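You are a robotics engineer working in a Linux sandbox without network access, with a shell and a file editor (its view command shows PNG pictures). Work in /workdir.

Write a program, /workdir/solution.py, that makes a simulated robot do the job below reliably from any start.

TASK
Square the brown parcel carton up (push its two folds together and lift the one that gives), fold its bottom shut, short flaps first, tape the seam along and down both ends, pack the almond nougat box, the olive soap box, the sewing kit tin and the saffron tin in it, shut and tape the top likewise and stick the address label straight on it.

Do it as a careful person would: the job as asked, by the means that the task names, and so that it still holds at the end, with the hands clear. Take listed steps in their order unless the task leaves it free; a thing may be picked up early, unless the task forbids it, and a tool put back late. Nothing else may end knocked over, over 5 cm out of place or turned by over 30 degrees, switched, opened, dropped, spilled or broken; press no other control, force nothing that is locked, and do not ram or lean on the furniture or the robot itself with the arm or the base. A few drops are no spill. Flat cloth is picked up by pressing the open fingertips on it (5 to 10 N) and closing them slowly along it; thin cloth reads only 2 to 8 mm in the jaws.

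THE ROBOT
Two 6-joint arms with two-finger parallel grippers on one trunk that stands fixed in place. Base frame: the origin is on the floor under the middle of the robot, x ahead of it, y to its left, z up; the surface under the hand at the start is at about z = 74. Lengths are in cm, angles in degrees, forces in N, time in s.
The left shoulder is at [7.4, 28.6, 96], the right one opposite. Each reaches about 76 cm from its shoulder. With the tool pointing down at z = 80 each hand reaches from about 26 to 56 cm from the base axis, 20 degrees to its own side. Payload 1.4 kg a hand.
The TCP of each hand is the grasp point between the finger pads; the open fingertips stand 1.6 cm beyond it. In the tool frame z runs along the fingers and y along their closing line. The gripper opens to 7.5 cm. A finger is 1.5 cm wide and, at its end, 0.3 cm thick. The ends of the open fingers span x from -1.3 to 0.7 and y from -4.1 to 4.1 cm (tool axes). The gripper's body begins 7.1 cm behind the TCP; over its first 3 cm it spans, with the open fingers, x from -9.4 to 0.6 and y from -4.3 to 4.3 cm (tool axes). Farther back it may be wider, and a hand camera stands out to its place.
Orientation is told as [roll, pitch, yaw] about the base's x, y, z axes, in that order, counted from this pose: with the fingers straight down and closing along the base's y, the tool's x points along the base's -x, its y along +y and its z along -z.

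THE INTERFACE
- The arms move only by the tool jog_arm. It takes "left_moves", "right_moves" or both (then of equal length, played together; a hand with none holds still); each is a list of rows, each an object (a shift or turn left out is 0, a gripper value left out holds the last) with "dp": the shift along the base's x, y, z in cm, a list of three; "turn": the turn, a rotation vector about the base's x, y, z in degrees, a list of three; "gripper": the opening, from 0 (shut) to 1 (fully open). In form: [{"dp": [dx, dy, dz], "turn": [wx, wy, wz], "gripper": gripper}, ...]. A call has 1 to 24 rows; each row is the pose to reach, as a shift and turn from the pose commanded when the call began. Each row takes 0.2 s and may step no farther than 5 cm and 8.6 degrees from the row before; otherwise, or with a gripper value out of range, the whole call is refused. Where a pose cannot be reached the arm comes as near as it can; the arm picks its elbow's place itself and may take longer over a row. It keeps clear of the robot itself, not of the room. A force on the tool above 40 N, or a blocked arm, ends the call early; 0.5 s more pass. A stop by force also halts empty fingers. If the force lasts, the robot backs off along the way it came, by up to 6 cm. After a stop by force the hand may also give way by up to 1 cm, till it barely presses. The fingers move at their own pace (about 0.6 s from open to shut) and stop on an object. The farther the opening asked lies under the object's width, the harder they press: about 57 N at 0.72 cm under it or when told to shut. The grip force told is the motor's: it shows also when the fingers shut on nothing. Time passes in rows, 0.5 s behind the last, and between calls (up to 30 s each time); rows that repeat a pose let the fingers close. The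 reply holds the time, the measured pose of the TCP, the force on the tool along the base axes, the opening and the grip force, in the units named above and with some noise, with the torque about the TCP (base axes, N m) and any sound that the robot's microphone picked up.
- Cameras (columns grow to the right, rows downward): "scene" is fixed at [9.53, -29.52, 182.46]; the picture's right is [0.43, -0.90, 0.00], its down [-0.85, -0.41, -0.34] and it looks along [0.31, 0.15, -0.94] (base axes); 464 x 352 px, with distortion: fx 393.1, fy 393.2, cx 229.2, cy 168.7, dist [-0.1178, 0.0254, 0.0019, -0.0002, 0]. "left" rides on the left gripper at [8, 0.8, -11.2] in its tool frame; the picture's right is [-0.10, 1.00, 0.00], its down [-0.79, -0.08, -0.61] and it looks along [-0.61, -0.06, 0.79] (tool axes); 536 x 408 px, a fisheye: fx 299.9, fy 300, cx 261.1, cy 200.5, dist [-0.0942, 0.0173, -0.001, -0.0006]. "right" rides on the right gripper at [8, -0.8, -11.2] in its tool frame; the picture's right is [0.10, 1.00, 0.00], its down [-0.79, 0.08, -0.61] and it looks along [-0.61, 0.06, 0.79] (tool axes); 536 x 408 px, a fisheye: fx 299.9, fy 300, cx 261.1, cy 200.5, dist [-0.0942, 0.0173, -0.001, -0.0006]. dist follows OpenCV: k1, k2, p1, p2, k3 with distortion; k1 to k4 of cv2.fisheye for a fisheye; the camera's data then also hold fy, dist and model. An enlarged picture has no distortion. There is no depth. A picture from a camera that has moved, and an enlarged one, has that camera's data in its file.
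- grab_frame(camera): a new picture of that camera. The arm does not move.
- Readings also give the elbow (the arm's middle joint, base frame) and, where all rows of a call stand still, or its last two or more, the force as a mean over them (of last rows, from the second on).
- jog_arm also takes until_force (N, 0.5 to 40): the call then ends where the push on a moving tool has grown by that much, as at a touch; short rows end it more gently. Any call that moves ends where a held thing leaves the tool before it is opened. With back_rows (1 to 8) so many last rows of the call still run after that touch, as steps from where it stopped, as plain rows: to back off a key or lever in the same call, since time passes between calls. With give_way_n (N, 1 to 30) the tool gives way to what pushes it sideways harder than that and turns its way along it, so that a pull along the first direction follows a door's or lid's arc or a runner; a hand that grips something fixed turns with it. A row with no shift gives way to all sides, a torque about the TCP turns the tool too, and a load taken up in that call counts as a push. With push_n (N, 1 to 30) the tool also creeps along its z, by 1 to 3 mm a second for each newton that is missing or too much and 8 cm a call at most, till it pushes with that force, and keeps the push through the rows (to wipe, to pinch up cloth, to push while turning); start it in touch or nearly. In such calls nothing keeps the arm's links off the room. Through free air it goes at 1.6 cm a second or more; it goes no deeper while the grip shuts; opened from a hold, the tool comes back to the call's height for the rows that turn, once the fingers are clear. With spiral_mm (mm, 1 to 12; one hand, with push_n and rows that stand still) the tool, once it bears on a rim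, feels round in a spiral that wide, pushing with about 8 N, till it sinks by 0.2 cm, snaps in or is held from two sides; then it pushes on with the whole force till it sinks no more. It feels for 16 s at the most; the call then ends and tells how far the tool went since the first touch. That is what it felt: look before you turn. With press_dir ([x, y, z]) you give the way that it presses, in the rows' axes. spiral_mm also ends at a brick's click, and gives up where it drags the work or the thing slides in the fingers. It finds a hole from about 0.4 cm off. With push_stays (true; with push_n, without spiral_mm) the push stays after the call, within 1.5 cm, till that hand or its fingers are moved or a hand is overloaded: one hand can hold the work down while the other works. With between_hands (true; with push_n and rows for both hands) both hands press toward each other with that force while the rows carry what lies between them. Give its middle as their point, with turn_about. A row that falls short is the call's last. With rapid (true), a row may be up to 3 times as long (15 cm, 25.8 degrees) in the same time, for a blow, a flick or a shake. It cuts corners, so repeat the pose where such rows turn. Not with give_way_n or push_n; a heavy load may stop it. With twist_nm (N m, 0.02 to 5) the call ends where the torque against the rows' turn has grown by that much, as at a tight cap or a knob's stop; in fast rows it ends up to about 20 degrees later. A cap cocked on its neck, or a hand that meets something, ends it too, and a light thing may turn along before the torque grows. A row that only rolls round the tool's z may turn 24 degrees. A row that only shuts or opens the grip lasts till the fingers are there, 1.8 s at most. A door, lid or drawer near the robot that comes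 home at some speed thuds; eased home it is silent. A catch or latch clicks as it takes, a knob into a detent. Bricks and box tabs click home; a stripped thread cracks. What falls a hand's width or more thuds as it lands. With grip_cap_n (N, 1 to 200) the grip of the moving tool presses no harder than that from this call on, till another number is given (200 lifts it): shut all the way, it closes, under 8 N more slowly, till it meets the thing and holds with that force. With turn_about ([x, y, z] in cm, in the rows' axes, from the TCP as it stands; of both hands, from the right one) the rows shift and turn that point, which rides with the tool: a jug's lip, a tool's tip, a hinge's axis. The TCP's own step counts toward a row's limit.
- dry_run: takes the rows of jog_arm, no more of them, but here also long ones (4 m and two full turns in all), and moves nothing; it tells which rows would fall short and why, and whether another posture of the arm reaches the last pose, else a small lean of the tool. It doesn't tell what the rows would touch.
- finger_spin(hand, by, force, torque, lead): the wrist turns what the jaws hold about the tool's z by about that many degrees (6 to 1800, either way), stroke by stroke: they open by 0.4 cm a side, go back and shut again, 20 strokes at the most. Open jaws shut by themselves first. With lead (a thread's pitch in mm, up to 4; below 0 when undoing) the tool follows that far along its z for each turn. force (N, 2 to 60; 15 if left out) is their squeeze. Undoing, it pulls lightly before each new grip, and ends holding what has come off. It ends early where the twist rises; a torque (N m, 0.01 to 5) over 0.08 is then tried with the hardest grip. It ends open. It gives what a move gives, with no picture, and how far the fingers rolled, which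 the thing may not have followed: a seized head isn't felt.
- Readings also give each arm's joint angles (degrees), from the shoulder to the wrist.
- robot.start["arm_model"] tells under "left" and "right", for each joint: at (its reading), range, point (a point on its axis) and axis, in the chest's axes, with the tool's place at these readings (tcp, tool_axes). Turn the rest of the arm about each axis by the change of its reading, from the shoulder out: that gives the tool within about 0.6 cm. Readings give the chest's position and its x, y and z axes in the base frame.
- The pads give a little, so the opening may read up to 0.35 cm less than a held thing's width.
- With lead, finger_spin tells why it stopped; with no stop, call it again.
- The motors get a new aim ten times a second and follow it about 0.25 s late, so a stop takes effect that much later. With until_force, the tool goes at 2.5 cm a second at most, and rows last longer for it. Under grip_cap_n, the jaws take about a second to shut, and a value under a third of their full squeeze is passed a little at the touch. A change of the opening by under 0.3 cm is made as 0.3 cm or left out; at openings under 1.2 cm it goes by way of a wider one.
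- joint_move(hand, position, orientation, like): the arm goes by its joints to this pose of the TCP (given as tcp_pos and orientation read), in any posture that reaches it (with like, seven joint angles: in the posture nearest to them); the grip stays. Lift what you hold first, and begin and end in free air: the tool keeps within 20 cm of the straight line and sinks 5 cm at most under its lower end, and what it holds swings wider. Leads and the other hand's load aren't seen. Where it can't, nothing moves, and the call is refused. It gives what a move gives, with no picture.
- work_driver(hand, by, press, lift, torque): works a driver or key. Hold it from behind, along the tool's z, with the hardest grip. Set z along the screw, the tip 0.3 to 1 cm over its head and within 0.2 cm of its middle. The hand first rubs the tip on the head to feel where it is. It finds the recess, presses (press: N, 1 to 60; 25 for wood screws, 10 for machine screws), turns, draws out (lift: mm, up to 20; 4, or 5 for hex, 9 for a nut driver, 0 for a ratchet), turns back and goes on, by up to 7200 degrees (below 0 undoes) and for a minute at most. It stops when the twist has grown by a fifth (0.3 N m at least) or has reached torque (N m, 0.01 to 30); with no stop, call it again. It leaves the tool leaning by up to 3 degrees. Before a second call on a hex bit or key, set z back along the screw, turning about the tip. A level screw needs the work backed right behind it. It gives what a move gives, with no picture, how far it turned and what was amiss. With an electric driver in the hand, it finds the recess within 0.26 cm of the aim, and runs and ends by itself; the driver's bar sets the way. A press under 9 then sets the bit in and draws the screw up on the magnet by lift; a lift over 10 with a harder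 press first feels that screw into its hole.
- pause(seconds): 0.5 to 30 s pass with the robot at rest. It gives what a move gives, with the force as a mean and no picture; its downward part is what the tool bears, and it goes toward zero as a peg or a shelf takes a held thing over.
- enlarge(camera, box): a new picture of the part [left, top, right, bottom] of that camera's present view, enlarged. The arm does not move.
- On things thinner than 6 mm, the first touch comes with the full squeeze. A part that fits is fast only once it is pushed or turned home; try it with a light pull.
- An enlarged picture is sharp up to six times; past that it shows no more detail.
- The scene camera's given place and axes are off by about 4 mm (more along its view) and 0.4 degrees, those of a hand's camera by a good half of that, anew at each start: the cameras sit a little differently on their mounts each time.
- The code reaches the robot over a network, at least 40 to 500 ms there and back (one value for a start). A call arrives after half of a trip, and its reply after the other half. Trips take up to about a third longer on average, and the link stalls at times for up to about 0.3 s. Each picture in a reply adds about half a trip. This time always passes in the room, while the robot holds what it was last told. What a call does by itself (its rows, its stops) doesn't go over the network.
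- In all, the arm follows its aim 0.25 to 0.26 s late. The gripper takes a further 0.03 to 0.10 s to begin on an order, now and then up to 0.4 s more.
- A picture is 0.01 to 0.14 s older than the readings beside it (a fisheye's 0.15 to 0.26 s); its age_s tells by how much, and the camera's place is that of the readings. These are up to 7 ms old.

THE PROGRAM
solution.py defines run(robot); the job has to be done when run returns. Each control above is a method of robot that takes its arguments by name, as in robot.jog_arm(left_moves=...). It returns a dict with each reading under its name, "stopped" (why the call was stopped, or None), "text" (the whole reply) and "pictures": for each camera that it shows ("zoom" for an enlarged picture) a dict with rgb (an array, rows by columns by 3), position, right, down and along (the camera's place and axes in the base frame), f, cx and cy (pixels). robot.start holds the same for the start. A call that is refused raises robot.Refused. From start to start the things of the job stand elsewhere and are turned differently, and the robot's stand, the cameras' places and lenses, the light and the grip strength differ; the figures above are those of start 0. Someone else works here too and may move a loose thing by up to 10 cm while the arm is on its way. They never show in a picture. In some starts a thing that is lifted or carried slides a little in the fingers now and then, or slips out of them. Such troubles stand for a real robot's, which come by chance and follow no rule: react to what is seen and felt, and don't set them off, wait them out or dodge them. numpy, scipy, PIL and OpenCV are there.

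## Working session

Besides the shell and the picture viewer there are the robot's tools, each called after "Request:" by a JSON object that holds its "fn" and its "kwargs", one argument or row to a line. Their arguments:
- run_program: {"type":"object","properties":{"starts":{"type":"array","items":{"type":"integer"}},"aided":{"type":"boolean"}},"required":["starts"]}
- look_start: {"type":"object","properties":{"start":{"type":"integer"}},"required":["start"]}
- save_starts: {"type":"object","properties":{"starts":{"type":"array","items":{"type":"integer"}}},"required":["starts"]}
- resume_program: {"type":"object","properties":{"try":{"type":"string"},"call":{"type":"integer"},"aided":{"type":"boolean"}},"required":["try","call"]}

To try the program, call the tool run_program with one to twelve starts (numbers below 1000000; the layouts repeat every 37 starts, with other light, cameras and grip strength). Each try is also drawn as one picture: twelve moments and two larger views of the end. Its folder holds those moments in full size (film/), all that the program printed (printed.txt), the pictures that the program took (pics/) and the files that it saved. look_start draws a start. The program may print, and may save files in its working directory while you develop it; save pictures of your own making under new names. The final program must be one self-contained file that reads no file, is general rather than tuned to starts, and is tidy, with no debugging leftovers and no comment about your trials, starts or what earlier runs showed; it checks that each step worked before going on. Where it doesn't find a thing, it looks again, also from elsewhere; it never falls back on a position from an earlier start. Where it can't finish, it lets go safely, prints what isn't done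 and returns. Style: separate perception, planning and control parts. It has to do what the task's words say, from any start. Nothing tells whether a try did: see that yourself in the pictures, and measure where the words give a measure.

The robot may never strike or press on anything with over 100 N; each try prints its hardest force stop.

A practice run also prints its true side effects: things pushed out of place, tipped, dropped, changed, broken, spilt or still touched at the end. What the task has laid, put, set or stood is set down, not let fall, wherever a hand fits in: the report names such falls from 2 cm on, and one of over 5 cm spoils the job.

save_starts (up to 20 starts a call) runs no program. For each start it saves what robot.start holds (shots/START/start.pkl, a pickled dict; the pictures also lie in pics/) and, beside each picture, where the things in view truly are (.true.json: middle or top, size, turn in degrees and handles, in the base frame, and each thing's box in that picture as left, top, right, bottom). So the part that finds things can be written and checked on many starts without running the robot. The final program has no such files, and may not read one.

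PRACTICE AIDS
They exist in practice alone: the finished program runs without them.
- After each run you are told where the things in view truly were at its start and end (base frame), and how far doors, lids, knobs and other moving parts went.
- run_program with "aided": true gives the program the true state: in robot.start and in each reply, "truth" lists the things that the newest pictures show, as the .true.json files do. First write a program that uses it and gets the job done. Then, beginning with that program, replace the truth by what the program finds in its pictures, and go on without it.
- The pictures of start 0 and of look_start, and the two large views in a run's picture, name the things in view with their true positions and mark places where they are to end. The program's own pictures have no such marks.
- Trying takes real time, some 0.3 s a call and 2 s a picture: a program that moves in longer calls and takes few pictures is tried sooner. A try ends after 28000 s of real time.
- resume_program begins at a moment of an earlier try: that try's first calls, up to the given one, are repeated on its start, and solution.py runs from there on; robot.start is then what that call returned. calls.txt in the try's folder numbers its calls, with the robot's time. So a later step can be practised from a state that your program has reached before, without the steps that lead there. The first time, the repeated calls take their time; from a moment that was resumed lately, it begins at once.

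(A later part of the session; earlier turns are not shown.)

```bash
cd /workdir; cat prog/d_strokes.py | sed -n 150,565p
```

```text
    choice, _ = best_of(Body("right", 6.0), options,
                        lambda choice: list(zip(poses(*choice), [obstacles[0], *obstacles, obstacles[-1]])), 1.4)
    return poses(*choice)


def end_hold(hand, R, middle, yaw, force, out=0.0):
    """Command that sets the shut fingertips on an end wall. The hand turns half as far as the carton."""
    inward = MIRROR[hand] * heading(yaw + 90)
    point = middle - inward * (LONG / 2 + 0.1 + out)
    return pressing(hand, touching(point, rot(EZ, yaw / 2) @ R, inward), force * inward + 0.04 * force * EZ, point)


def plan_end_holds(room, stations):
    """A function for both hands' commands that hold the carton by its ends at these (middle, carton) stations."""
    obstacles = [around(room, carton) for _, carton in stations]
    axes = {hand: best_of(Body(hand, tips=False), tool_options(0, 10, MIRROR[hand] * 55), lambda R: [
        (end_hold(hand, R, middle, carton.yaw, 0, out), each)
        for (middle, carton), each in zip(stations, obstacles) for out in (0, 3)], 1.2)[0] for hand in HANDS}
    return lambda *station: {hand: end_hold(hand, axes[hand], *station) for hand in HANDS}


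def outline(carton):
    """Balls along the edges of the carton's walls and flaps."""
    return np.vstack([placed(T, np.array([(0, a * half[1], b * half[2], 0) for a in np.linspace(-1, 1, 7) for b in (-1, 1)]))
                      for T, half in carton.blocks()])


def free_place(room, carton, room_wanted):
    """The place near this carton's that leaves it this much room on the table."""
    obstacles, balls = Obstacles(room.blocks(("table", "carton"))), outline(carton)

    def rating(shift):
        overhang = max(room.near_edge + 9 - carton.place[0] - shift[0], 0)
        return min(obstacles.gap(balls + vec(*shift, 0, 0)), room_wanted) - overhang - np.hypot(*shift) / 5

    return carton.place + vec(*max(itertools.product(range(-6, 7), repeat=2), key=rating), 0, 0)


# --------------------------------------------------------------------------------------
# Folding flaps
# --------------------------------------------------------------------------------------

def crease_force(side, angle, rest=-5.0):
    """The force near a flap's tip that bends it to this angle, if left alone it stands at rest."""
    torque = np.interp(angle, (12, 90), (2.1, 2.45)) * (LONG + SHORT - SIDES[side][1])
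    return torque * np.clip((angle - rest) / (17 if rest < 10 else 28), 0, 1) / np.interp(angle, (50, 100), (7.2, 6.3))


def pointing(carton, side, turn, skew, lean):
    """Tool orientation at a flap: turned about the fingers, skewed along the crease and leaning inward."""
    inward = -carton.outward(side)
    return rot(np.cross(inward, EZ), lean) @ rot(inward, skew) @ down(yaw_of(inward) + turn)


def creasing(carton, hand, side, style, angle, force=0.0, low=False):
    """Command to press on a flap at this angle, near its tip or low. The style is an early and a late pointing."""
    early, late = np.reshape(style, (2, 3))
    turn, skew, lean = early + np.interp(angle, (15, 85), (0, 1)) * (late - early)
    lean -= np.interp(angle, (90, 150), (0, max(lean - 12, 0)))
    frame = carton.flap_frame(side, angle)
    point = apply(frame, (CARD / 2, 0, 4.0 if low else np.interp(angle, (50, 100), (7.2, 6.3))))
    T = touching(point, pointing(carton, side, turn, skew, lean), -frame[:3, 0])
    return pressing(hand, T, -force * frame[:3, 0] + 0.3 * (0 < angle < 80) * frame[:3, 2], point)


def plan_creasing(room, sides, first, last):
    """A style for each hand with which the two fold their flaps from one angle to the other."""
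    carton = room.carton
    stations = [(first, False), (max(first, 5), first < 10), (15, False)] + [(a, False) for a in np.linspace(50, last, 4)]
    blocks = [room.blocks(sides.values() if angle > 0 else ()) for angle, _ in stations]

    def cost(hand, style):
        flank = apply(inv(carton.flap_frame(sides[hand], 5)) @ creasing(carton, hand, sides[hand], 2 * style, 5, 0, True),
                      finger_balls(0, False)[:, :3])
        rubs = np.maximum(0.3 - flank[flank[:, 2] < FLAP + 1, 0], 0).max(initial=0)
        return abs(style[0]) / 200 + abs(style[1]) / 90 + (45 - style[2]) / 120 + 2 * rubs

    styles = list(itertools.product(range(-100, 101, 20), (0, -12, 12, -25, 25, -40, 40), (45, 35, 22)))
    options, plans = {hand: [(cost(hand, style), style) for style in styles] for hand in HANDS}, []
    for order in (HANDS, HANDS[::-1]):
        beyond = -2.5 * SIDES[sides[order[0]]][0]
        parting = placed(carton.T, np.array([(*beyond + along * np.cross(beyond, EZ) + (TOP + up) * EZ, 0)
                                             for along in range(-3, 4) for up in range(6, 21, 2)]))
        chosen, least, balls = {}, 99.0, [parting] * len(stations)
        for hand in order:
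            def poses(style, share):
                return [creasing(carton, hand, sides[hand], style, angle, share * crease_force(sides[hand], angle), low)
                        for angle, low in stations]

            def stroke(style, part):
                return list(zip(poses(style, 0.25), obstacles))[part] + list(zip(poses(style, 1), fellows))[part]

            body, obstacles = Body(hand, tips=False), [Obstacles(each) for each in blocks]
            fellows = [Obstacles(room.things["table"], each) for each in balls]
            early = best_of(body, options[hand], lambda style: stroke(2 * style, slice(3)))[0]
            lates = [(abs(turn) / 250 + abs(turn - early[0]) / 300 + abs(skew) / 90 + abs(35 - lean) / 150, early + (turn, skew, lean))
                     for turn in range(early[0] - 60, early[0] + 61, 20) for skew in (0, -12, 12, -25, 25) for lean in (45, 35, 15, 0)]
            chosen[hand], spare = best_of(body, lates, lambda style: stroke(style, slice(3, None)))
            least, balls = min(least, spare + (hand == order[0])), [body.at(T) for T in poses(chosen[hand], 1)]
        plans.append((least, chosen))
    return max(plans, key=lambda plan: plan[0])[1]


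def twisting(carton, hand, side, grip, angle, torque=0.0, off=0.0):
    """Command to pinch a flap and turn it in. The grip is (slant, along, lever, flip)."""
    slant, along, lever, flip = grip
    frame = carton.flap_frame(side, angle)
    out, on, up = frame[:3, :3].T
    T = pose(apply(frame, (0, along, lever)), tool_axes(sind(slant) * on - cosd(slant) * up, flip * out)) @ pose((0, 0, -off))
    return exerting(hand, T, [(torque * out, frame[:3, 3]), (-torque * out, frame[:3, 3] + up), (-torque / 20 * EZ, frame[:3, 3])])


def plan_twisting(room, hand, side, last, balls):
    """The grip on a flap that keeps the hand clear of the room and of the other arm."""
    stations = [(angle, off, around(room, room.carton.folded(**{side: angle}), (), balls))
                for angle, off in ((0, 5), (0, 0), (30, 0), (last, 0), (0.6 * last, 5))]
    width = LONG + SHORT - SIDES[side][1]
    options = [(abs(slant) / 200 + abs(share) / 3 + abs(6.5 - lever) / 3, (slant, share * width, lever, flip))
               for slant in (*range(-90, -39, 10), *range(-35, 36, 5), *range(40, 91, 10))
               for share in (0, -0.12, 0.12, -0.24, 0.24, -0.35, 0.35) for lever in (7, 6, 5) for flip in (1, -1)
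               if FLAP - lever + 1.6 * cosd(slant) > 3]
    return best_of(Body(hand, 3.6), options, lambda grip: [
        (twisting(room.carton, hand, side, grip, angle, off=off), obstacles) for angle, off, obstacles in stations], 1.7)[0]


def holding(carton, force=0.0):
    """Command for the left hand to keep the left short flap under the long ones: upright, so that they pass beside it."""
    frame = carton.flap_frame("left", 100)
    commands = [pushing("left", apply(frame, (CARD / 2, 0, 6)), pointing(carton, "left", 0, 0, lean), -frame[:3, 0], force)
                for lean in (10, 5, 0, -5)]
    return max(commands, key=lambda T: min(reach("left", T), 5))


# --------------------------------------------------------------------------------------
# Taping. The tape runs along the carton's -y: up the first wall, over the top, down the last wall
# --------------------------------------------------------------------------------------

UPRIGHT_GRIP = pose((-9.6, -1.3, 0.2), rot(EY, -6))
SWING_HOLD = -10.5  # held here, the handle's end clears the gripper as the gun swings


def at_handle(point, yaw, lean=0.0, force=0.0):
    """Command for the left hand at the gun's handle, leaning at least this far and bearing this force."""
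    return pressing("left", pose(point, reaching("left", point - EZ, yaw, 0, lean)), force * EZ)


def at_gun(gun, along, lean, up=0.0, turn=0.0):
    point = np.maximum(apply(gun, (along, HANDLE[1], 0)), (-np.inf, -np.inf, TABLE + 2.4))
    return at_handle(point + up * EZ, yaw_of(gun[:3, 0]) + turn, lean)


def working_turn(gun):
    """How the hand has to be turned against the lying gun for the roller to face along the seam in the end."""
    return 180 * (gun[2, 2] < 0)


def plan_gun_hold(room, along, turn=0.0):
    """Poses above and at the handle of the lying gun, this far along it, and the opening."""
    obstacles = Obstacles(room.blocks(("gun", "table")))

    def poses(lean):
        return [at_gun(room.poses["gun"], along, lean, up, turn) for up in (7, 0)]

    options = [(lean / 25, lean) for lean in (0, 8, 16)]
    return *poses(best_of(Body("left", 5.5), options, lambda lean: [(T, obstacles) for T in poses(lean)], 1.0)[0]), 5.5


def plan_gun_turn(room):
    """None if the hand can take the gun as it has to; else a free place near by where it can take it either way round."""
    gun, obstacles = room.poses["gun"], Obstacles(room.blocks(("gun", "table")))
    if reach("left", at_gun(gun, SWING_HOLD, 0, 0, working_turn(gun))) > 2:
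        return None
    places = [level(x, y, TABLE, yaw) @ GUN_LAYS[lay_of(gun)]
              for x in np.arange(room.near_edge + 9, 58, 3) for y in np.arange(room.poses["label"][1, 3] - 6, 10, -3)
              for yaw in range(-120, 121, 12) if abs(yaw) > 40]
    options = [(np.dot(apart(gun, T), (1, 0.1)) / 20, T) for T in places if obstacles.gap(placed(T, WHOLE_GUN)) > 1.2]
    place, spare = best_of(Body("left", 5.5), options, lambda T: [(at_gun(T, SWING_HOLD, 0, up, turn), obstacles)
                                                                  for up in (0, 7) for turn in (0, 180)], 2.0)
    if spare < 0:
        raise Failure("there is no room to turn the fallen tape gun")
    return place


# Stations of the roller: (along, drop below the top, face, the gun's tilt, force, distance off the surface)
FIRST_WALL, ON_TOP, LAST_WALL = -90, 0, 90
OVER_FIRST, ABOVE_FIRST = (-END - 1, 0, ON_TOP, -5, 0, 7), (-END, -3, FIRST_WALL, -40, 0, 2.5)
BEFORE_FIRST, ON_FIRST = (-END, 5.5, FIRST_WALL, -41, 0, 2.5), (-END, 5.5, FIRST_WALL, -44, 5)
UP_FIRST_WALL = [(-END, 0.5, FIRST_WALL, -43, 5), (-END, -1, FIRST_WALL, -42, 4.5), (-END, -2.8, FIRST_WALL, -38, 3)]
ONTO_TOP, MIDWAY = (1.8 - END, 0, ON_TOP, -33), (-3, 0, ON_TOP, -22, 6)
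SECOND_HALF = [(3, 0, ON_TOP, 5, 6), (9, 0, ON_TOP, 36, 6), (END + 0.1, 0, ON_TOP, 44, 5)]
OFF_TOP = [(END + 0.6, 0, ON_TOP, 44, 0, 0.5), (END, -1.5, LAST_WALL, 41, 0, 2)]
BEFORE_LAST, WITHDRAWN = (END, 2.0, LAST_WALL, 41, 0, 2), (-8, 0, ON_TOP, -8, 0, 7)
DOWN_LAST_WALL = [(END, 2.0, LAST_WALL, 47, 0, 0.3)] + [(END, drop, LAST_WALL, 47, 5) for drop in (2.0, 1.0, 5.5)]
CUT = [(END, 5, LAST_WALL, 26, 4), (END, 4, LAST_WALL, 28, 0, 2.5), (END, -9, LAST_WALL, 15, 0, 2.5)]
FIRST_LEG = [OVER_FIRST, BEFORE_FIRST, ON_FIRST, UP_FIRST_WALL[-1], (*ONTO_TOP, 6), MIDWAY]
LAST_LEG = [MIDWAY, *SECOND_HALF, OFF_TOP[-1], BEFORE_LAST, *DOWN_LAST_WALL[::3], CUT[-1]]


def seam_station(carton, along, drop, face, tilt, force=0.0, off=0.0):
    """Gun pose with the roller on the seam's line, and the force with which it presses there."""
    ahead = -carton.T[:3, 1]
    normal = cosd(face) * EZ + sind(face) * ahead
    centre = apply(carton.T, (0, -along, TOP - drop)) + (ROLLER_RADIUS + off) * normal
    x, y = -cosd(tilt) * EZ - sind(tilt) * ahead, -cosd(tilt) * ahead + sind(tilt) * EZ
    return pose(centre, np.column_stack([x, y, np.cross(x, y)])) @ pose(-ROLLER), -force * normal


def rolling(carton, grip, *station):
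    """Command for the left hand, which holds the gun with this grip, to press the roller on at a station."""
    gun, push = seam_station(carton, *station)
    return exerting("left", gun @ grip, [(GUN_WEIGHT * EZ, apply(gun, GUN_MIDDLE)), (push, apply(gun, ROLLER))])


def seam_hold(carton, along, style, force=0.0, off=0.0):
    """Command for the open right hand to press both long flaps down."""
    turn, lean = style
    R = rot(carton.T[:3, 0], lean) @ down(carton.yaw + 90 + turn)
    return pushing("right", apply(carton.T, (0, -along, TOP + off)), R, -EZ, force)


def edge_hold(carton, along, R, force=0.0, off=0.0):
    """Command for the shut right hand to hold the carton down beside the tape."""
    return pushing("right", apply(carton.T, (SHORT / 2 - 2, -along, TOP + off)), R, -EZ, force)


# Edge holds (along, orientation) with the hand so flat that the right elbow stays out of the gun's way
FLAT_HOLDS = [(along, down(35, lean, 65)) for along, lean in ((0, 25), (7, 35), (-4, 25), (7, 25), (3, 25))]


def gun_arm(grip):
    return Body("left", HANDLE_WIDTH, placed(inv(grip), GUN_BODY), tips=False)


def gun_sweep(carton, grip, stations):
    """Balls of the left arm and the gun at these stations, and of the arm as it is commanded there."""
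    gun, bare = gun_arm(grip), Body("left", HANDLE_WIDTH)
    return np.vstack([gun.at(seam_station(carton, *station)[0] @ grip) for station in stations]
                     + [bare.at(rolling(carton, grip, *station)) for station in stations])


def plan_taping(room, carton, grip):
    """How the right hand holds the shut carton for the first and for the last leg of the tape."""
    first, last = (Obstacles(room.blocks(("carton",)), gun_sweep(carton, grip, leg)) for leg in (FIRST_LEG, LAST_LEG))
    options = [(abs(along - 3) / 8 + abs(lean - 30) / 80 + abs(turn) / 400, (along, (turn, lean)))
               for along in (1, 3, 5, 7) for lean in (0, 15, 30, 45) for turn in (0, 180)]
    seam = best_of(Body("right", 7.5), options, lambda hold: [
        (seam_hold(carton, *hold, force, off), first) for force, off in ((0, 8), (0, 0), (12, 0))])[0]
    options = [(cost + abs(along) / 12, (along, R)) for along in (0, -4, 4, 7) for cost, R in tool_options(20, 20, 45)]
    edge = best_of(Body("right"), options + [(0.5, hold) for hold in FLAT_HOLDS], lambda hold: [
        (edge_hold(carton, *hold, force, off), last) for force, off in ((0, 3), (0, 0), (12, 0))], 2.0)[0]
    return seam, edge


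def plan_last_wall(room, carton, grip):
    """Stations to leave the top, to line up and to press, with the gun more upright if the wrist is short of room."""
    spare = margin(gun_arm(grip), [(seam_station(carton, *DOWN_LAST_WALL[-1])[0] @ grip, Obstacles(room.things["trunk"]))])
    ease = np.clip(0.4 - spare, 0, 1)
    leaving = [(*station[:5], station[5] * (1 - ease / 2)) for station in (*OFF_TOP, BEFORE_LAST)]
    return leaving[:-1], leaving[-1], [(*station[:3], station[3] - 4 * ease, *station[4:]) for station in DOWN_LAST_WALL]


class Workplace:
    """Rates places at which the carton, with its lower flaps as given, could be folded and taped."""

    def __init__(self, room, lower):
        carton = Carton((0, 0, 0, 90), 55, lower)
        self.edges, self.faces, self.lower = outline(carton), Obstacles(carton.blocks()), lower
        self.edges[:, 2] = np.maximum(self.edges[:, 2], TABLE + 3)
        self.standing = Obstacles(room.blocks(("table", "carton", "flat")))
        self.fetching = Body("left", 5.5).at(at_gun(room.poses["gun"], SWING_HOLD, 5))[:-len(ELBOW_GUARD)]
        self.taping, self.arm = Obstacles(room.blocks(("carton", "flat", "gun"))), gun_arm(UPRIGHT_GRIP)

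    def spares(self, place):
        """The room (cm) that is left in each of several respects."""
        ends = (BEFORE_FIRST, ON_FIRST, ABOVE_FIRST, OFF_TOP[-1], BEFORE_LAST, DOWN_LAST_WALL[-1], CUT[-1])
        motion = level(*place[:2], 0, place[2])
        yield min(self.standing.gap(placed(motion, self.edges)), self.faces.gap(placed(inv(motion), self.fetching))) - 0.5
        carton = Carton(place, 90, self.lower)
        for station in ends:
            yield margin(self.arm, [(seam_station(carton, *station)[0] @ UPRIGHT_GRIP, self.taping)]) - 0.5
            yield reach("left", rolling(carton, UPRIGHT_GRIP, *station)) / 3
        if self.lower:
            yield 1 + min(reach("right", T) for T in stowing(carton, *SLOTS[SEWING])) / 4
        sweep, holding = gun_sweep(carton, UPRIGHT_GRIP, LAST_LEG[2:-1]), (edge_hold(carton, *hold) for hold in FLAT_HOLDS)
        yield max(min(arms_gap(sweep, Body("right").at(T)) - 0.6, reach("right", T) / 4 - 0.5) for T in holding)


def work_spot(room, lower):
    """Where the carton, with its lower flaps as given, has most room to be folded and taped."""
    spares = Workplace(room, lower).spares

    def cost(place):
        x, y, yaw, _ = place
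        overhang = max(room.near_edge + 13 - x, 0)
        return overhang / 3 + abs(x - 42) / 8 + max(x - 44, 0) / 8 + abs(y - 2) / 20 + abs(yaw + 46) / 40

    score, best = -99.0, None
    for place in sorted(itertools.product(range(37, 50), range(-10, 13), range(-61, -30, 3), [90]), key=cost):
        rating = 1.5 - cost(place)
        if rating <= score:
            break
        for spare in spares(place):
            rating = min(rating, min(spare, 3 * spare) - cost(place))
            if rating <= score:
                break
        if rating > score:
            score, best = rating, vec(*place)
    return best


def plan_gun_shift(room):
    """A short shift of the gun toward the feeder, if that gives the carton room which it lacks; else None."""
    gun = room.poses["gun"]
    shift = np.clip(Obstacles(room.things["label"]).gap(placed(gun, GUN_BODY)) - 1.5, 0, 2.5) * EY

    def spare():
        return min(min(Workplace(room, lower).spares(work_spot(room, lower))) for lower in (0, 90))

    before = spare()
    if before > 0.9:
        return None
    room.put("gun", shifted(gun, shift))
    after = spare()
    room.put("gun", gun)
    return shift if after > before + 0.25 else None


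# --------------------------------------------------------------------------------------
# Packing: two stacks, which leave the right short flap room to be folded well over
# --------------------------------------------------------------------------------------

# Where the hand lets go in the carton (across, along, above the floor, lean), and how far off its middle it may hold the good
SLOTS = {NOUGAT: (-4.0, 1.7, 0, 16), SOAP: (3.8, 1.7, 0, 16), SEWING: (-3.8, 1.9, 2.6, 15), SAFFRON: (3.7, 1.7, 3.4, 15)}
HOLDS = {NOUGAT: (0, -1, -2, -3), SOAP: (0, 1, -1, -2), SEWING: (0, -1, -2), SAFFRON: (0, -1)}


def good_grip(good, size, along, lean, turn=0.0, tilt=0.0):
    """TCP pose at a good, off its middle by along; the hand may be turned against it and tilted sideways."""
    frame = good @ pose((0, 0, 2.0 - size[2] / 2), rot(EZ, 180 * (abs(turn) > 90))) @ pose((0, along, 0))
    return frame @ pose(R=rot(EZ, wrap(turn, 180)) @ rot(EY, tilt) @ down(90, lean))


def stowing(carton, across, along, height, lean):
    """TCP poses above, on the way to and at a slot. The hand enters amid the flaps, tilted away from the wall."""
    amid = 0.17 * lean - 0.9
    return [carton.T @ pose((x, y, z + 3.35 - WALL / 2), rot(EY, -14 * np.sign(across)) @ down(90, tipped))
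            for x, y, z, tipped in ((0.4 * across, 2, 20.5, 28), (0.4 * across, amid, 12, lean),
                                    (0.7 * across, amid, 6 + height / 2, lean), (across, along, 3.5 + height * 0.7, lean),
                                    (across, along, height, lean))]


def plan_fetching(room, name):
    """Poses above and at a good with a grip that suits its slot, and the opening. Tilted jaws hold badly, so they come last."""
    size, good, obstacles = GOODS[name], room.poses[name], Obstacles(room.blocks((name, "table")))
    options = [(rank / 8 + abs(more) / 40 + abs(tilt) / 8 + abs(wrap(turn, 180)) / 40, (along, SLOTS[name][3] + more, turn, tilt))
               for rank, along in enumerate(HOLDS[name]) for more in (0, 10, -10, -18, 20, 30)
               for turn in (0, 180, 25, -25, 155, -155) for tilt in (0, -12, 12)]

    def fetching(choice):
        return [shifted(good_grip(good, size, *choice), up * EZ) for up in (6.5, 0)]

    choice, spare = best_of(Body("right", 7.5), options, lambda choice: [(T, obstacles) for T in fetching(choice)], 1.0)
    least = min(size[0] + 1.8 + abs(wrap(choice[2], 180)) / 25, 7.5)
    return *fetching(choice), np.clip(7.5 + 2 * (spare - 0.8), least, 7.5)


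# --------------------------------------------------------------------------------------
# Labelling
# --------------------------------------------------------------------------------------

def label_grip(label, turn, flip, pitch, twist=0.0):
    """TCP pose with the jaws above and below the label's free end, from its right side by turn."""
    R = rot(EY, pitch) @ rot(EX, -twist) @ tool_axes(heading(turn), flip * EZ)
    return label @ tip_at((1.5 - LABEL[0] / 2, -1.5 * sind(turn), 0), R)


def label_place(carton, side):
    """Where the label is to lie: on a long flap, along the seam."""
    return carton.T @ pose((side * (SHORT - LABEL[1] - 1.6) / 2, 0, TOP + CARD), rot(EZ, -90))


def laying(place, turn, flip, pitch, twist, height):
    """TCP pose with the label's far end at its place and the pinched end this high."""
    length = LABEL[0] - 1.5
    ahead = length - math.sqrt(length ** 2 - min(height, 7) ** 2)
    return label_grip(place @ pose((ahead, 0, height)), turn, flip, pitch, twist)


def plan_labelling(room):
    """A grip (turn, flip) on the label, the hand's tilt at the feeder, and the flap and the tilt for laying it."""
    label, body, obstacles, plans = room.poses["label"], Body("left", 4.5), Obstacles(room.blocks()), []
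    for grip in itertools.product((0, 20, 35, 50, 65), (1, -1)):
        options = [(pitch / 45 + abs(twist) / 30, (pitch, twist)) for pitch in (0, 10, 20, 30, 40) for twist in (0, 10, 20)]
        tilt, first = best_of(body, options, lambda tilt: [
            (shifted(label_grip(label, *grip, *tilt), up * EZ - back * label[:3, 0]), obstacles) for up, back in ((0.5, 2), (0.5, 4), (11, 0))], 1.0)
        options = [(abs(pitch - 30) / 60 + abs(twist) / 20 + side / 10, (side, pitch, twist))
                   for side in (-1, 1) for pitch in (20, 30, 40, 50) for twist in (0, 10)]
        lay, last = best_of(Body("left", 1.0, tips=False), options, lambda lay: [
            (laying(label_place(room.carton, lay[0]), *grip, *lay[1:], height), obstacles) for height in (9, 1.2)], 0.8)
        plans.append((min(first, 1.0) + 3 * min(last, 0.2) - tilt[0] / 45 - tilt[1] / 30 - grip[0] / 200, grip, tilt, lay))
    return max(plans)[1:]


def smoothing(place, R, x, y, force=0.0, off=0.0):
    """Command for the shut right hand to press on the label at this point of it. The flap gives under the push."""
    return pushing("right", apply(place, (x, y, off - force / 11)), R, -EZ, force)


def plan_smoothing(room, place, balls):
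    """The right hand's orientation for pressing the label on while the left hand still holds its end."""
    beside, alone = Obstacles(room.blocks(), balls), Obstacles(room.blocks())
    return best_of(Body("right", tips=False), tool_options(20, 15, 25), lambda R: [
        (smoothing(place, R, 9, 0, 0, 6), beside), (smoothing(place, R, 3.5, 0), beside),
        (smoothing(place, R, -4.5, 3), alone), (smoothing(place, R, -4.5, -3), alone)], 1.0)[0]
```

```bash
cd /workdir; cat tools/ed.py; sed -n 228,325p prog/c_see.py; sed -n '/^def plan_viewing/,/^def /p' prog/d_*.py
```

```text
def sub(f,a,b):
    f='/workdir/prog/'+f+'.py'
    s=open(f).read(); assert s.count(a)==1,(f,a,s.count(a)); open(f,'w').write(s.replace(a,b))
def between(f,a,b,new):
    f='/workdir/prog/'+f+'.py'
    s=open(f).read(); assert s.count(a)==1,(f,a,s.count(a)); i=s.index(a); j=s.index(b,i+1) if b else len(s); open(f,'w').write(s[:i]+new+s[j:])
    top, bottom = rectangle(width, length, height / 2), rectangle(width, length, -height / 2)
    return np.array([top] + [(top[k - 1], top[k], bottom[k], bottom[k - 1]) for k in range(4)])


def prism(outline, low, high):
    return np.resize([(x, y, z) for x, y, *_ in outline for z in (low, high)], (48, 3))


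def disc(middle, radius):
    return [middle + radius * heading(angle) for angle in range(0, 360, 15)]


GUN_PARTS = np.array([prism(HANDLE + rectangle(12.8, HANDLE_WIDTH), -1.5, 1.5), prism(disc(ROLL, 5.4), -2.4, 2.4)])
UPTURNED_PARTS = np.array([prism(HANDLE + rectangle(11.7, HANDLE_WIDTH) - 0.55 * EX, -1.5, 1.5),
                           prism([point for point in disc(ROLL, 5.4) if point[1] > 2.2], -2.4, 2.4)])
GUN_COLOURS = dict(red=1.5, orange=1.0, yellow=0.0, card=-0.5)
# The whole gun, part by part: handle, roll, free tape, roller, both faces of the hub and the side plate
RED_PART, TAPE_PART = dict(red=1.5, orange=-0.5), dict(orange=1.5, yellow=0.5, card=-0.4, red=-0.5)
STEEL_PART = dict(table=0.0, grey=0.0, card=0.0, blue=0.0, green=0.0, orange=-0.5)
GUN_SHAPE = np.array([*GUN_PARTS, prism([(8.5, 3.3), (13.0, -5.7)], -2.4, 2.4), prism(disc(ROLLER, ROLLER_RADIUS), -2.4, 2.4),
                      prism(disc(ROLL, 3.7), 2.4, 2.5), prism(disc(ROLL, 3.7), -2.5, -2.4),
                      prism([(-3.7, -3.2), (-3.7, 2.2), (6.3, 2.2), (14.8, -4.4), (13.8, -5.6)], -2.9, -2.6)])
GUN_SHADES = (RED_PART, TAPE_PART, TAPE_PART, dict(TAPE_PART, grey=-0.3), RED_PART, RED_PART, STEEL_PART)
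CARD_COLOURS = dict(card=1.0, orange=0.0, yellow=0.7, grey=-0.6)

# A thing's parts, the height of its middle, what the colours are worth to it, its farthest turn and its least contrast
Look = collections.namedtuple("Look", "parts height colours turn contrast")
LOOKS = {"flat": Look(rectangle(WALL + 2 * FLAP, FLAT, 0.6)[None], 0.0, CARD_COLOURS, 48, 0.5),
         "gun": Look(GUN_PARTS, GUN_HEIGHT / 2, GUN_COLOURS, 48, 0.55),
         "upturned": Look(UPTURNED_PARTS, GUN_HEIGHT / 2, GUN_COLOURS, 48, 0.55),
         "gun handle": Look(GUN_PARTS[:1], GUN_HEIGHT / 2, dict(red=1.0), 42, 0.5),
         "on edge": Look(GUN_PARTS, GUN_LAYS["on edge"][2, 3], dict(GUN_COLOURS, table=-0.5), 48, 0.4),
         "on edge handle": Look(GUN_PARTS[:1], GUN_LAYS["on edge"][2, 3], dict(red=1.0), 42, 0.5),
         "upturned handle": Look(UPTURNED_PARTS[:1], GUN_HEIGHT / 2 - 0.2, dict(red=1.0), 42, 0.5),
         "label": Look(rectangle(*LABEL)[None], FEEDER_HEIGHT, dict(grey=1.0, blue=0.0), 48, 0.15),
         "stuck": Look(rectangle(*LABEL)[None], 2 * TOP, dict(grey=1.0, blue=0.5), 90, 0.45),
         **{name: Look(box_faces(*GOODS[name]), GOODS[name][2] / 2, {"grey": 0.1, "card": -0.5, "orange": -0.5, colour: 1.5}, 90, 0.3)
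            for name, colour in ((NOUGAT, "yellow"), (SOAP, "green"), (SEWING, "blue"), (SAFFRON, "red"))}}


def thing_evidence(plan, name):
    """The label is white on a dark feeder, and the goods are printed in bright colours."""
    evidence = plan.evidence(**LOOKS[name].colours)
    if name not in (*GOODS, "label"):
        return evidence
    bare = plan.seen & (plan.colours["table"] > 0.7)
    bright = np.log((plan.light + 1) / (np.percentile(plan.light[bare], 35) if bare.sum() > 30 else 80))
    if name == "label":
        return plan.seen * np.minimum(evidence + 1 - plan.sure, np.clip(4 * bright, -1, 1)).astype(np.float32)
    return (evidence * np.where(evidence > 0, np.clip(2.5 * bright + 1.6, 0, 1), 1)).astype(np.float32)


def seek_thing(camera, name, near, reach, cost=0.0, turned=None):
    """The likeliest pose of a thing within this reach (along x, along y) of a pose, and with the same side up."""
    parts, height, _, usual, _ = LOOKS[name]
    plan = Plan(camera, pose((*near[:2, 3], TABLE + max(height, 0.6))), vec(*reach) + np.abs(parts).max(), 0.6 if name == "flat" else 0.3)
    yaw = yaw_of(near[:3, 0])
    lay = pose(R=rot(EZ, -yaw) @ near[:3, :3])
    turns = [turn for turn in range(-180, 181, 6) if abs(turn + yaw * (name in ("flat", "label"))) <= (turned or usual)]
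    x, y, yaw = locate(plan, lambda v: apply(level(*v[:2], TABLE + height, v[2]) @ lay, parts), vec(*near[:2, 3], yaw), turns,
                       thing_evidence(plan, name), cost)
    return level(x, y, TABLE + height, yaw) @ lay


def fit_thing(camera, name, near, focus=None):
    """The exact pose of a thing that lies near this one, the share of it in sight, and how well that stands out.

    With a focus, a point of the thing, only the part around that point counts."""
    parts, pivot = apply(near, LOOKS[name].parts), near[:3, 3] if focus is None else apply(near, focus)
    top, cell = parts[..., 2].max(), 0.16 if name in ("flat", "gun") else 0.08
    plan = plan_around(camera, parts, top, cell) if focus is None else Plan(camera, pose((*pivot[:2], top)), 6, 0.08)
    evidence = thing_evidence(plan, name)

    def motion(values):
        return shifted(turn_about(pivot, EZ, values[2]), (*values[:2], 0))

    moved = motion(climb(lambda values: plan.score(apply(motion(values), parts), [evidence], 0.25), (0, 0, 0), (0.6, 0.6, 3), 4))
    return moved @ near, *plan.match(apply(moved, parts), evidence)


def lightness(camera, name, T):
    """How light a good's top is against the table around it."""
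    width, length, height = GOODS[name]
    plan = Plan(camera, T @ pose((0, 0, height / 2)), (width / 2 + 3, length / 2 + 3), 0.2)
    top = plan.seen & (plan.draw(apply(T, [rectangle(width - 1, length - 1, height / 2)])) > 0)
    bare = plan.seen & (plan.colours["table"] > 0.7)
    return np.median(plan.light[top]) / (np.median(plan.light[bare]) + 1) if top.any() and bare.any() else 1.0


def spot_thing(camera, name, near, reach, cost=0.0, doubt=0.0):
    """The pose of a thing, if the camera shows it well within this reach of a pose. It is turned no farther than need be.

    Away from that pose it has to stand out better, by doubt."""
    T, share, contrast = fit_thing(camera, name, seek_thing(camera, name, near, reach, cost))
    T = T @ level(0, 0, 0, 180 * (name in GOODS and T[:3, 0] @ near[:3, 0] < 0))
    least = LOOKS[name].contrast + doubt * np.greater(apart(near, T), (2, 10)).any()
    return None if share < 0.45 or contrast < least or (name == SEWING and lightness(camera, name, T) < 0.72) else T

def plan_viewing(room, hand, target, distance, pitch=65, bearing=None):
    """A pose for looking at the target that the arm can take, from as near this pitch and bearing as may be."""
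    obstacles = Obstacles(room.blocks())
    bearing = yaw_of(target - ARM_FOOT[hand]) if bearing is None else bearing
    options = [(abs(turn) / 60 + abs(steeper) / 30 + abs(pan) / 50, (bearing + turn, pitch + steeper, pan))
               for turn in (0, -15, 15, -30, 30, -45, 45) for steeper in (0, -10, 10, -20, -30) for pan in (0, -20, 20, -40, 40)]
    return viewing(target, distance, *best_of(Body(hand, 7.5), options, lambda view: [(viewing(target, distance, *view), obstacles)], 2.5)[0])


def plan_inspection(room, hand, balls, count=7):
```

```bash
cd /workdir; sed -n '/^def down/,/^def /p;/^def tool_axes/,/^def /p;/^def tip_at/,/^def /p' prog/a_geom.py prog/d_plan.py; sed -n 1,110p prog/d_strokes.py
```

```text
def tool_axes(z, y):
    """Tool orientation with the fingers along z, closing as nearly along y as they can."""
    z = unit(z)
    y = unit(np.asarray(y, float) - z * (z @ np.asarray(y, float)))
    return np.column_stack([np.cross(y, z), y, z])


def down(yaw=0.0, lean=0.0, side=0.0):
def down(yaw=0.0, lean=0.0, side=0.0):
    """Fingers down at this yaw; lean swings them away from the camera's side, side to the left."""
    return rot(EZ, yaw) @ rot(EX, side) @ rot(EY, -lean) @ TOOL_DOWN


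def yaw_of(v):
def tip_at(point, R):
    return pose(np.asarray(point, float) - R @ FINGER_END.mean(axis=0), R)


def pushing(hand, point, R, push, force):


def around(room, carton, without=(), balls=None):
    """Obstacles with the carton at another place or folded otherwise."""
    return Obstacles(room.blocks(("carton", *without)) + carton.blocks(without), balls)


def tool_options(yaw=0.0, lean=10.0, side=0.0):
    """Tool orientations as (cost, rotation); the nearer to the one named, the cheaper."""
    return [(abs(dy) / 120 + abs(dl) / 80 + abs(ds) / 80, down(yaw + dy, lean + dl, side + ds))
            for dy in (0, -15, 15, -30, 30, -50, 50, -75, 75) for dl in (0, -15, 15, 30, 45)
            for ds in (0, -10, 10, -25, 25, -45, 45) if abs(side + ds) <= 65 and lean + dl <= 80]


CAMERA_PLACE = vec(8, 0, -11.2)


def viewing(target, distance, bearing, pitch, pan=0.0):
    """TCP pose whose camera sees the target, past the fingertips, from this distance, bearing and pitch."""
    along = heading(bearing) * cosd(pitch) - EZ * sind(pitch)
    R = down(bearing + pan, 72 - pitch)
    return pose(np.asarray(target, float) - distance * along - R @ CAMERA_PLACE, R)


def plan_viewing(room, hand, target, distance, pitch=65, bearing=None):
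    """A pose for looking at the target that the arm can take, from as near this pitch and bearing as may be."""
    obstacles = Obstacles(room.blocks())
    bearing = yaw_of(target - ARM_FOOT[hand]) if bearing is None else bearing
    options = [(abs(turn) / 60 + abs(steeper) / 30 + abs(pan) / 50, (bearing + turn, pitch + steeper, pan))
               for turn in (0, -15, 15, -30, 30, -45, 45) for steeper in (0, -10, 10, -20, -30) for pan in (0, -20, 20, -40, 40)]
    return viewing(target, distance, *best_of(Body(hand, 7.5), options, lambda view: [(viewing(target, distance, *view), obstacles)], 2.5)[0])


def plan_inspection(room, hand, balls, count=7):
    """Poses in postures as unlike as may be, in the order of a short tour, from which a hand's camera sees the flat carton."""
    target, body = room.poses["flat"][:3, 3], Body(hand)
    obstacles = Obstacles(room.blocks() + [span((20, -90, 60), (120, 90, TABLE + 4))], balls)
    postures = []
    for turn, pitch, distance, roll in itertools.product(range(-90, 91, 15), (42, 55, 70, 84), (27, 34, 43), range(-120, 121, 20)):
        T = viewing(target, distance, yaw_of(target - ARM_FOOT[hand]) + turn, pitch)
        q, spare = joints_for(hand, turn_about(target, target - apply(T, CAMERA_PLACE), roll) @ T)
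        if spare > 5 and -40 < q[0] < 95 and abs(q[4] - 90) < 70 and body.room(q, obstacles) > 5:
            postures.append(q)
    if len(postures) < count:
        raise Failure("the flat carton lies out of the arms' reach")
    places, chosen, tour = np.multiply(postures, (2, 2, 2, 1, 1, 0.7)), [0], [joints_for(hand, rest_pose(hand))[0]]
    while len(chosen) < count:
        chosen.append(np.argmax(cdist(places, places[chosen]).min(axis=1)))
    while chosen:
        chosen.sort(key=lambda k: np.abs(postures[k] - tour[-1]).max())
        tour.append(postures[chosen.pop(0)])
    return [arm_frames(hand, q)[-1] for q in tour[1:]]


# --------------------------------------------------------------------------------------
# Squaring the flat carton up
# --------------------------------------------------------------------------------------

def opened(left, angle):
    """The right fold of a carton that lies with its left fold here and is opened by this angle."""
    return left + vec(0, -24 - 17 * cosd(angle), 17 * sind(angle) + 0.5)


def reaching(hand, point, yaw=0.0, side=0.0, least=6.0):
    """Fingers as nearly down as the arm allows with its fingertips at this point."""
    leans = least + np.arange(0, 54, 2.0)
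    spares = [min(reach(hand, tip_at(point, down(yaw, lean, side))), 9.0) for lean in leans]
    return down(yaw, leans[np.argmax(spares)], side)


def squeezing(left, right, force, yaw=0.0, leans=(0, 0), down_forces=(2, 0)):
    """Commands that push the folds at these points together. A corner of the left fingertip leads, level with the fold's hinge."""
    way, commands = unit(right - left), {}
    for hand, fold, lean, bearing, (least, twist) in zip(HANDS, (left, right), leans, down_forces, ((10, 12), (6, 0))):
        point = fold + 0.4 * MIRROR[hand] * way
        T = tip_at(point, reaching(hand, point, yaw, MIRROR[hand] * lean, least) @ rot(EZ, twist))
        commands[hand] = pressing(hand, T, -MIRROR[hand] * force * way - bearing * EZ, point)
    return commands


def beside_folds(flat, offset, z):
    """Poses with the fingertips just outside the flat carton's folds, off their middles by offset."""
    left = apply(flat, (offset, FLAT / 2 + 1.3, z))
    return squeezing(left, left - (FLAT + 2.6) * flat[:3, 1], 0, yaw_of(flat[:3, 0]), down_forces=(0, 0))


def plan_fold_hold(room, flat):
    """How far off the middle of the folds the fingers find most room."""
    obstacles = Obstacles(room.blocks(("table", "flat")))
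    return max((0, -1.5, 1.5, -3, 3), key=lambda offset: -abs(offset) / 6 + min(1.0, *(
        margin(Body(hand), [(T, obstacles)]) for hand, T in beside_folds(flat, offset, 0).items())))


def unfolding(left, angle, force):
    """Commands that follow the carton as it opens; the right hand ends by pressing its corner over."""
    right = opened(left, angle)
    way = unit(right - left)
    behind = left + 0.4 * EY + np.interp(angle, (35, 50), (0, 1.3)) * EZ
    R = reaching("right", right, 0, np.interp(angle, (28, 50, 100, 150), (-8, 3, -35, -35)), 8 + min(angle, 100) / 10)
    return {"left": pressing("left", tip_at(behind, reaching("left", behind, 0, -np.interp(angle, (40, 100), (35, 48)))),
                             force * way - np.interp(angle, (30, 40), (1.5, 0)) * EZ, behind),
            "right": pressing("right", pose(right - R @ vec(-0.3, 0.6, 0), R),
                              -force * way - np.interp(angle, (80, 100), (0, 3)) * EZ, right)}


def squaring_places(room):
    """Where the left fold lies while the carton is popped open, and while it is pressed over."""
    obstacles = Obstacles(room.blocks(("table", "flat")))

    def rating(x, y, outline):
```

```bash
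cd /workdir; for s in 3 71; do echo "--- $s"; grep -n "" runs/153_start$s/log.txt | grep -B3 -A8 "thud" | cut -c1-210 | tail -32; done; cat tools/res2.py; ls runs | tail -20
```

```text
--- 3
--- 71
import sys,glob,pickle,zlib,base64
# res2.py run_start step call 'code' -> resume at any call of a step, running this code in place of the step
run=f'/workdir/runs/{sys.argv[1]}'; S=pickle.load(open(run+'/snaps.pkl','rb'))[int(sys.argv[2])]; n=int(sys.argv[3])
e=[e for e in pickle.load(open(run+'/trace.pkl','rb')) if e['n']<=n][-1]; S.update(n=n,aim=e['aim'],room=e['room'])
print('import pickle,zlib,base64\nRESUME=pickle.loads(zlib.decompress(base64.b64decode(%r)))'%base64.b64encode(zlib.compress(pickle.dumps(S))))
print(f'def _step(arms, eyes): {sys.argv[4]}\nSTEPS[{sys.argv[2]}] = ("test", _step)')
149_start28
149_start3
149_start5
149_start68
149_start7
150_start28
151_start28
152_start28
153_start0
153_start10
153_start13
153_start20
153_start24
153_start25
153_start28
153_start3
153_start30
153_start41
153_start7
153_start71
```

```bash
cd /workdir; sed -n '/^class Body/,/^def route/p' prog/d_plan.py; ls dev; ls tries 2>/dev/null | tail -5
```

```text
class Body:
    """One arm with its hand at some opening, and whatever it holds (balls in the tool frame)."""

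    def __init__(self, hand, opening=0.0, held=None, tips=True):
        self.hand = hand
        self.tool = np.vstack([finger_balls(opening, tips), HAND_BODY] + ([] if held is None else [held]))

    def at_joints(self, q):
        _, shoulder, elbow, pitch, _, tcp = arm_frames(self.hand, q)
        return np.vstack([placed(tcp, self.tool), placed(pitch, WRIST_BODY), placed(elbow, FOREARM_BODY),
                          placed(shoulder, UPPER_ARM_BODY), placed(elbow, ELBOW_GUARD)])

    def at(self, T):
        return self.at_joints(joints_for(self.hand, T)[0])

    def room(self, q, obstacles):
        """How much room the arm has in this posture: to the blocks, to the other arm and to its own shoulder."""
        balls = self.at_joints(q)
        solid = balls[:-len(ELBOW_GUARD)]
        return min(obstacles.gap(solid), math.inf if obstacles.balls is None else arms_gap(balls, obstacles.balls),
                   arms_gap(solid[:len(self.tool)], solid[-len(UPPER_ARM_BODY):]) - 0.5 if q[2] > 110 else math.inf)


def limbs(hand, T, opening):
    """The parts of an arm, each as balls whose hull covers it in a picture."""
    _, shoulder, elbow, pitch, _, _ = arm_frames(hand, joints_for(hand, T)[0])
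    fingers = finger_balls(opening, True)
    return ([placed(T, part) for part in (fingers[::2], fingers[1::2], HAND_BODY[:-4], HAND_BODY[-5:-3], HAND_BODY[-3:])]
            + [placed(pitch, WRIST_BODY), placed(elbow, FOREARM_BODY), placed(shoulder, UPPER_ARM_BODY)])


TRUNK = [np.array([(x, y, 84, 0) for x in (-10, 15.5) for y in (-48, 48)]), np.array([(-8, 0, 86, 4), (-8, 0, 150, 4)])]


class Obstacles:
    """Blocks, and the balls of the other arm, to keep clear of."""

    def __init__(self, blocks, balls=None):
        self.middles = np.array([T[:3, 3] for T, _ in blocks])
        self.axes = np.array([T[:3, :3] for T, _ in blocks])
        self.halves = np.array([half for _, half in blocks])
        self.balls = balls

    def gap(self, balls):
        d = np.abs((balls[None, :, :3] - self.middles[:, None]) @ self.axes) - self.halves[:, None]
        return (np.linalg.norm(np.maximum(d, 0), axis=2) + np.minimum(d.max(axis=2), 0) - balls[:, 3]).min()


def arms_gap(A, B):
    return (cdist(A[:, :3], B[:, :3]) - A[:, 3:] - B[:, 3]).min() - 1.0


def margin(body, stroke, enough=-99.0):
    """The least room (cm) that a stroke of (pose, obstacles) leaves to them and to the arm's limits."""
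    solved = [joints_for(body.hand, T) for T, _ in stroke]
    least = min(spare for _, spare in solved) / 4
    for (q, _), (_, obstacles) in zip(solved, stroke):
        if least < enough:
            break
        least = min(least, body.room(q, obstacles))
    return least


def best_of(body, options, stroke, ample=1.5):
    """Of (cost, choice) options the choice whose stroke leaves most room for the least cost, and that room."""
    score, found = -99.0, (None, -99.0)
    for cost, choice in sorted(options, key=lambda option: option[0]):
        if ample - cost <= score:
            break
        room = margin(body, stroke(choice), score + cost)
        if min(room, ample) - cost > score:
            score, found = min(room, ample) - cost, (choice, room)
    return found


def touching(point, R, push):
    """TCP pose with the foremost corner of the shut fingertips, along push, at this point."""
    ahead = FINGER_END @ (R.T @ np.asarray(push, float))
    weight = np.exp(6 * (ahead - ahead.max()) / np.linalg.norm(push))
    return pose(np.asarray(point, float) - R @ (weight @ FINGER_END / weight.sum()), R)


def tip_at(point, R):
    return pose(np.asarray(point, float) - R @ FINGER_END.mean(axis=0), R)


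def pushing(hand, point, R, push, force):
    """Command that has the shut fingertips push along push with this force at this point."""
    return pressing(hand, touching(point, R, push), force * unit(push), point)


def joint_line(qa, qb, every):
    n = max(1, math.ceil(np.abs((qb - qa) * vec(1.6, 1.5, 1.2, 1, 1, 0.8)).max() / every))
    return [qa + (qb - qa) * k / n for k in range(1, n + 1)]


def rest_pose(hand):
    """Folded up, where the arm hides little of the table."""
    return pose((24, 29, 108), down(0, 30)) if hand == "left" else pose((18, -50, 106), down(-55, 30))


def rest_options(hand):
    side = -MIRROR[hand]
    return [rest_pose(hand)] + [pose(vec(*ARM_FOOT[hand][:2], z) + radius * heading(side * turn), down(side * turn, lean))
                                for turn in range(-20, 126, 18) for radius in (18, 26, 36, 46)
                                for z in (98, 106, 120, 134) for lean in (0, 30, 70)]


def plan_aside(room, hand, now, taken):
    """The nearest resting pose that keeps well clear of these balls of the other arm."""
    obstacles = Obstacles(room.blocks(), taken)
    options = [(np.dot(apart(now, T), (1, 0.2)) / 15, T) for T in rest_options(hand)]
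    return best_of(Body(hand, 7.5), options, lambda T: [(T, obstacles)], 5.0)[0]


def plan_rest(room, hand, eye):
    """Where an arm hides least of the work from a camera at this place."""
    sights = np.array([(x, y, z) for x in range(26, 63, 6) for y in range(-48, 53, 5) for z in (TABLE, TABLE + 15)])
    worth = np.where(np.hypot(sights[:, 0] - 42, sights[:, 1] - 2) < 21, 1.0, 0.15 * (sights[:, 2] == TABLE))
    lines = (sights - eye) / np.linalg.norm(sights - eye, axis=1, keepdims=True)
    body, obstacles, side = Body(hand, 7.5), Obstacles(room.blocks()), -MIRROR[hand]

    def cost(T):
        (q, spare), balls = joints_for(hand, T), body.at(T)[:-len(ELBOW_GUARD)]
        offsets = balls[:, :3] - eye
        hidden = ((offsets ** 2).sum(axis=1) - (lines @ offsets.T) ** 2 < (balls[:, 3] + 1.5) ** 2).any(axis=1)
        cramped = spare < 10 or body.room(q, obstacles) < 3.5 or side * T[1, 3] < 22
        return worth @ hidden + np.abs(q - usual).sum() / 40 + 1000 * cramped

    usual = joints_for(hand, rest_pose(hand))[0]
    return min(rest_options(hand), key=cost)


def within_reach(hand, T, spare=0.5):
    """A pose near this one, rather turned than shifted, that keeps the joints this far within their limits."""
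    if reach(hand, T) > 0.6 * spare:
        return T
    nears = [T]
    for _ in range(8):
        q = joints_for(hand, pose(T[:3, 3], nears[-1][:3, :3]))[0]
        nears.append(arm_frames(hand, np.clip(q, JOINT_LOW + spare, JOINT_HIGH - spare))[-1])
    return min(nears[1:], key=lambda near: np.dot(apart(near, T), (1, 0.12)))


def route(body, A, B, obstacles):
calib.py
layouts.py
log.py
log_old.py
pop2.py
pop3.py
probe.py
truth_eyes.py
```

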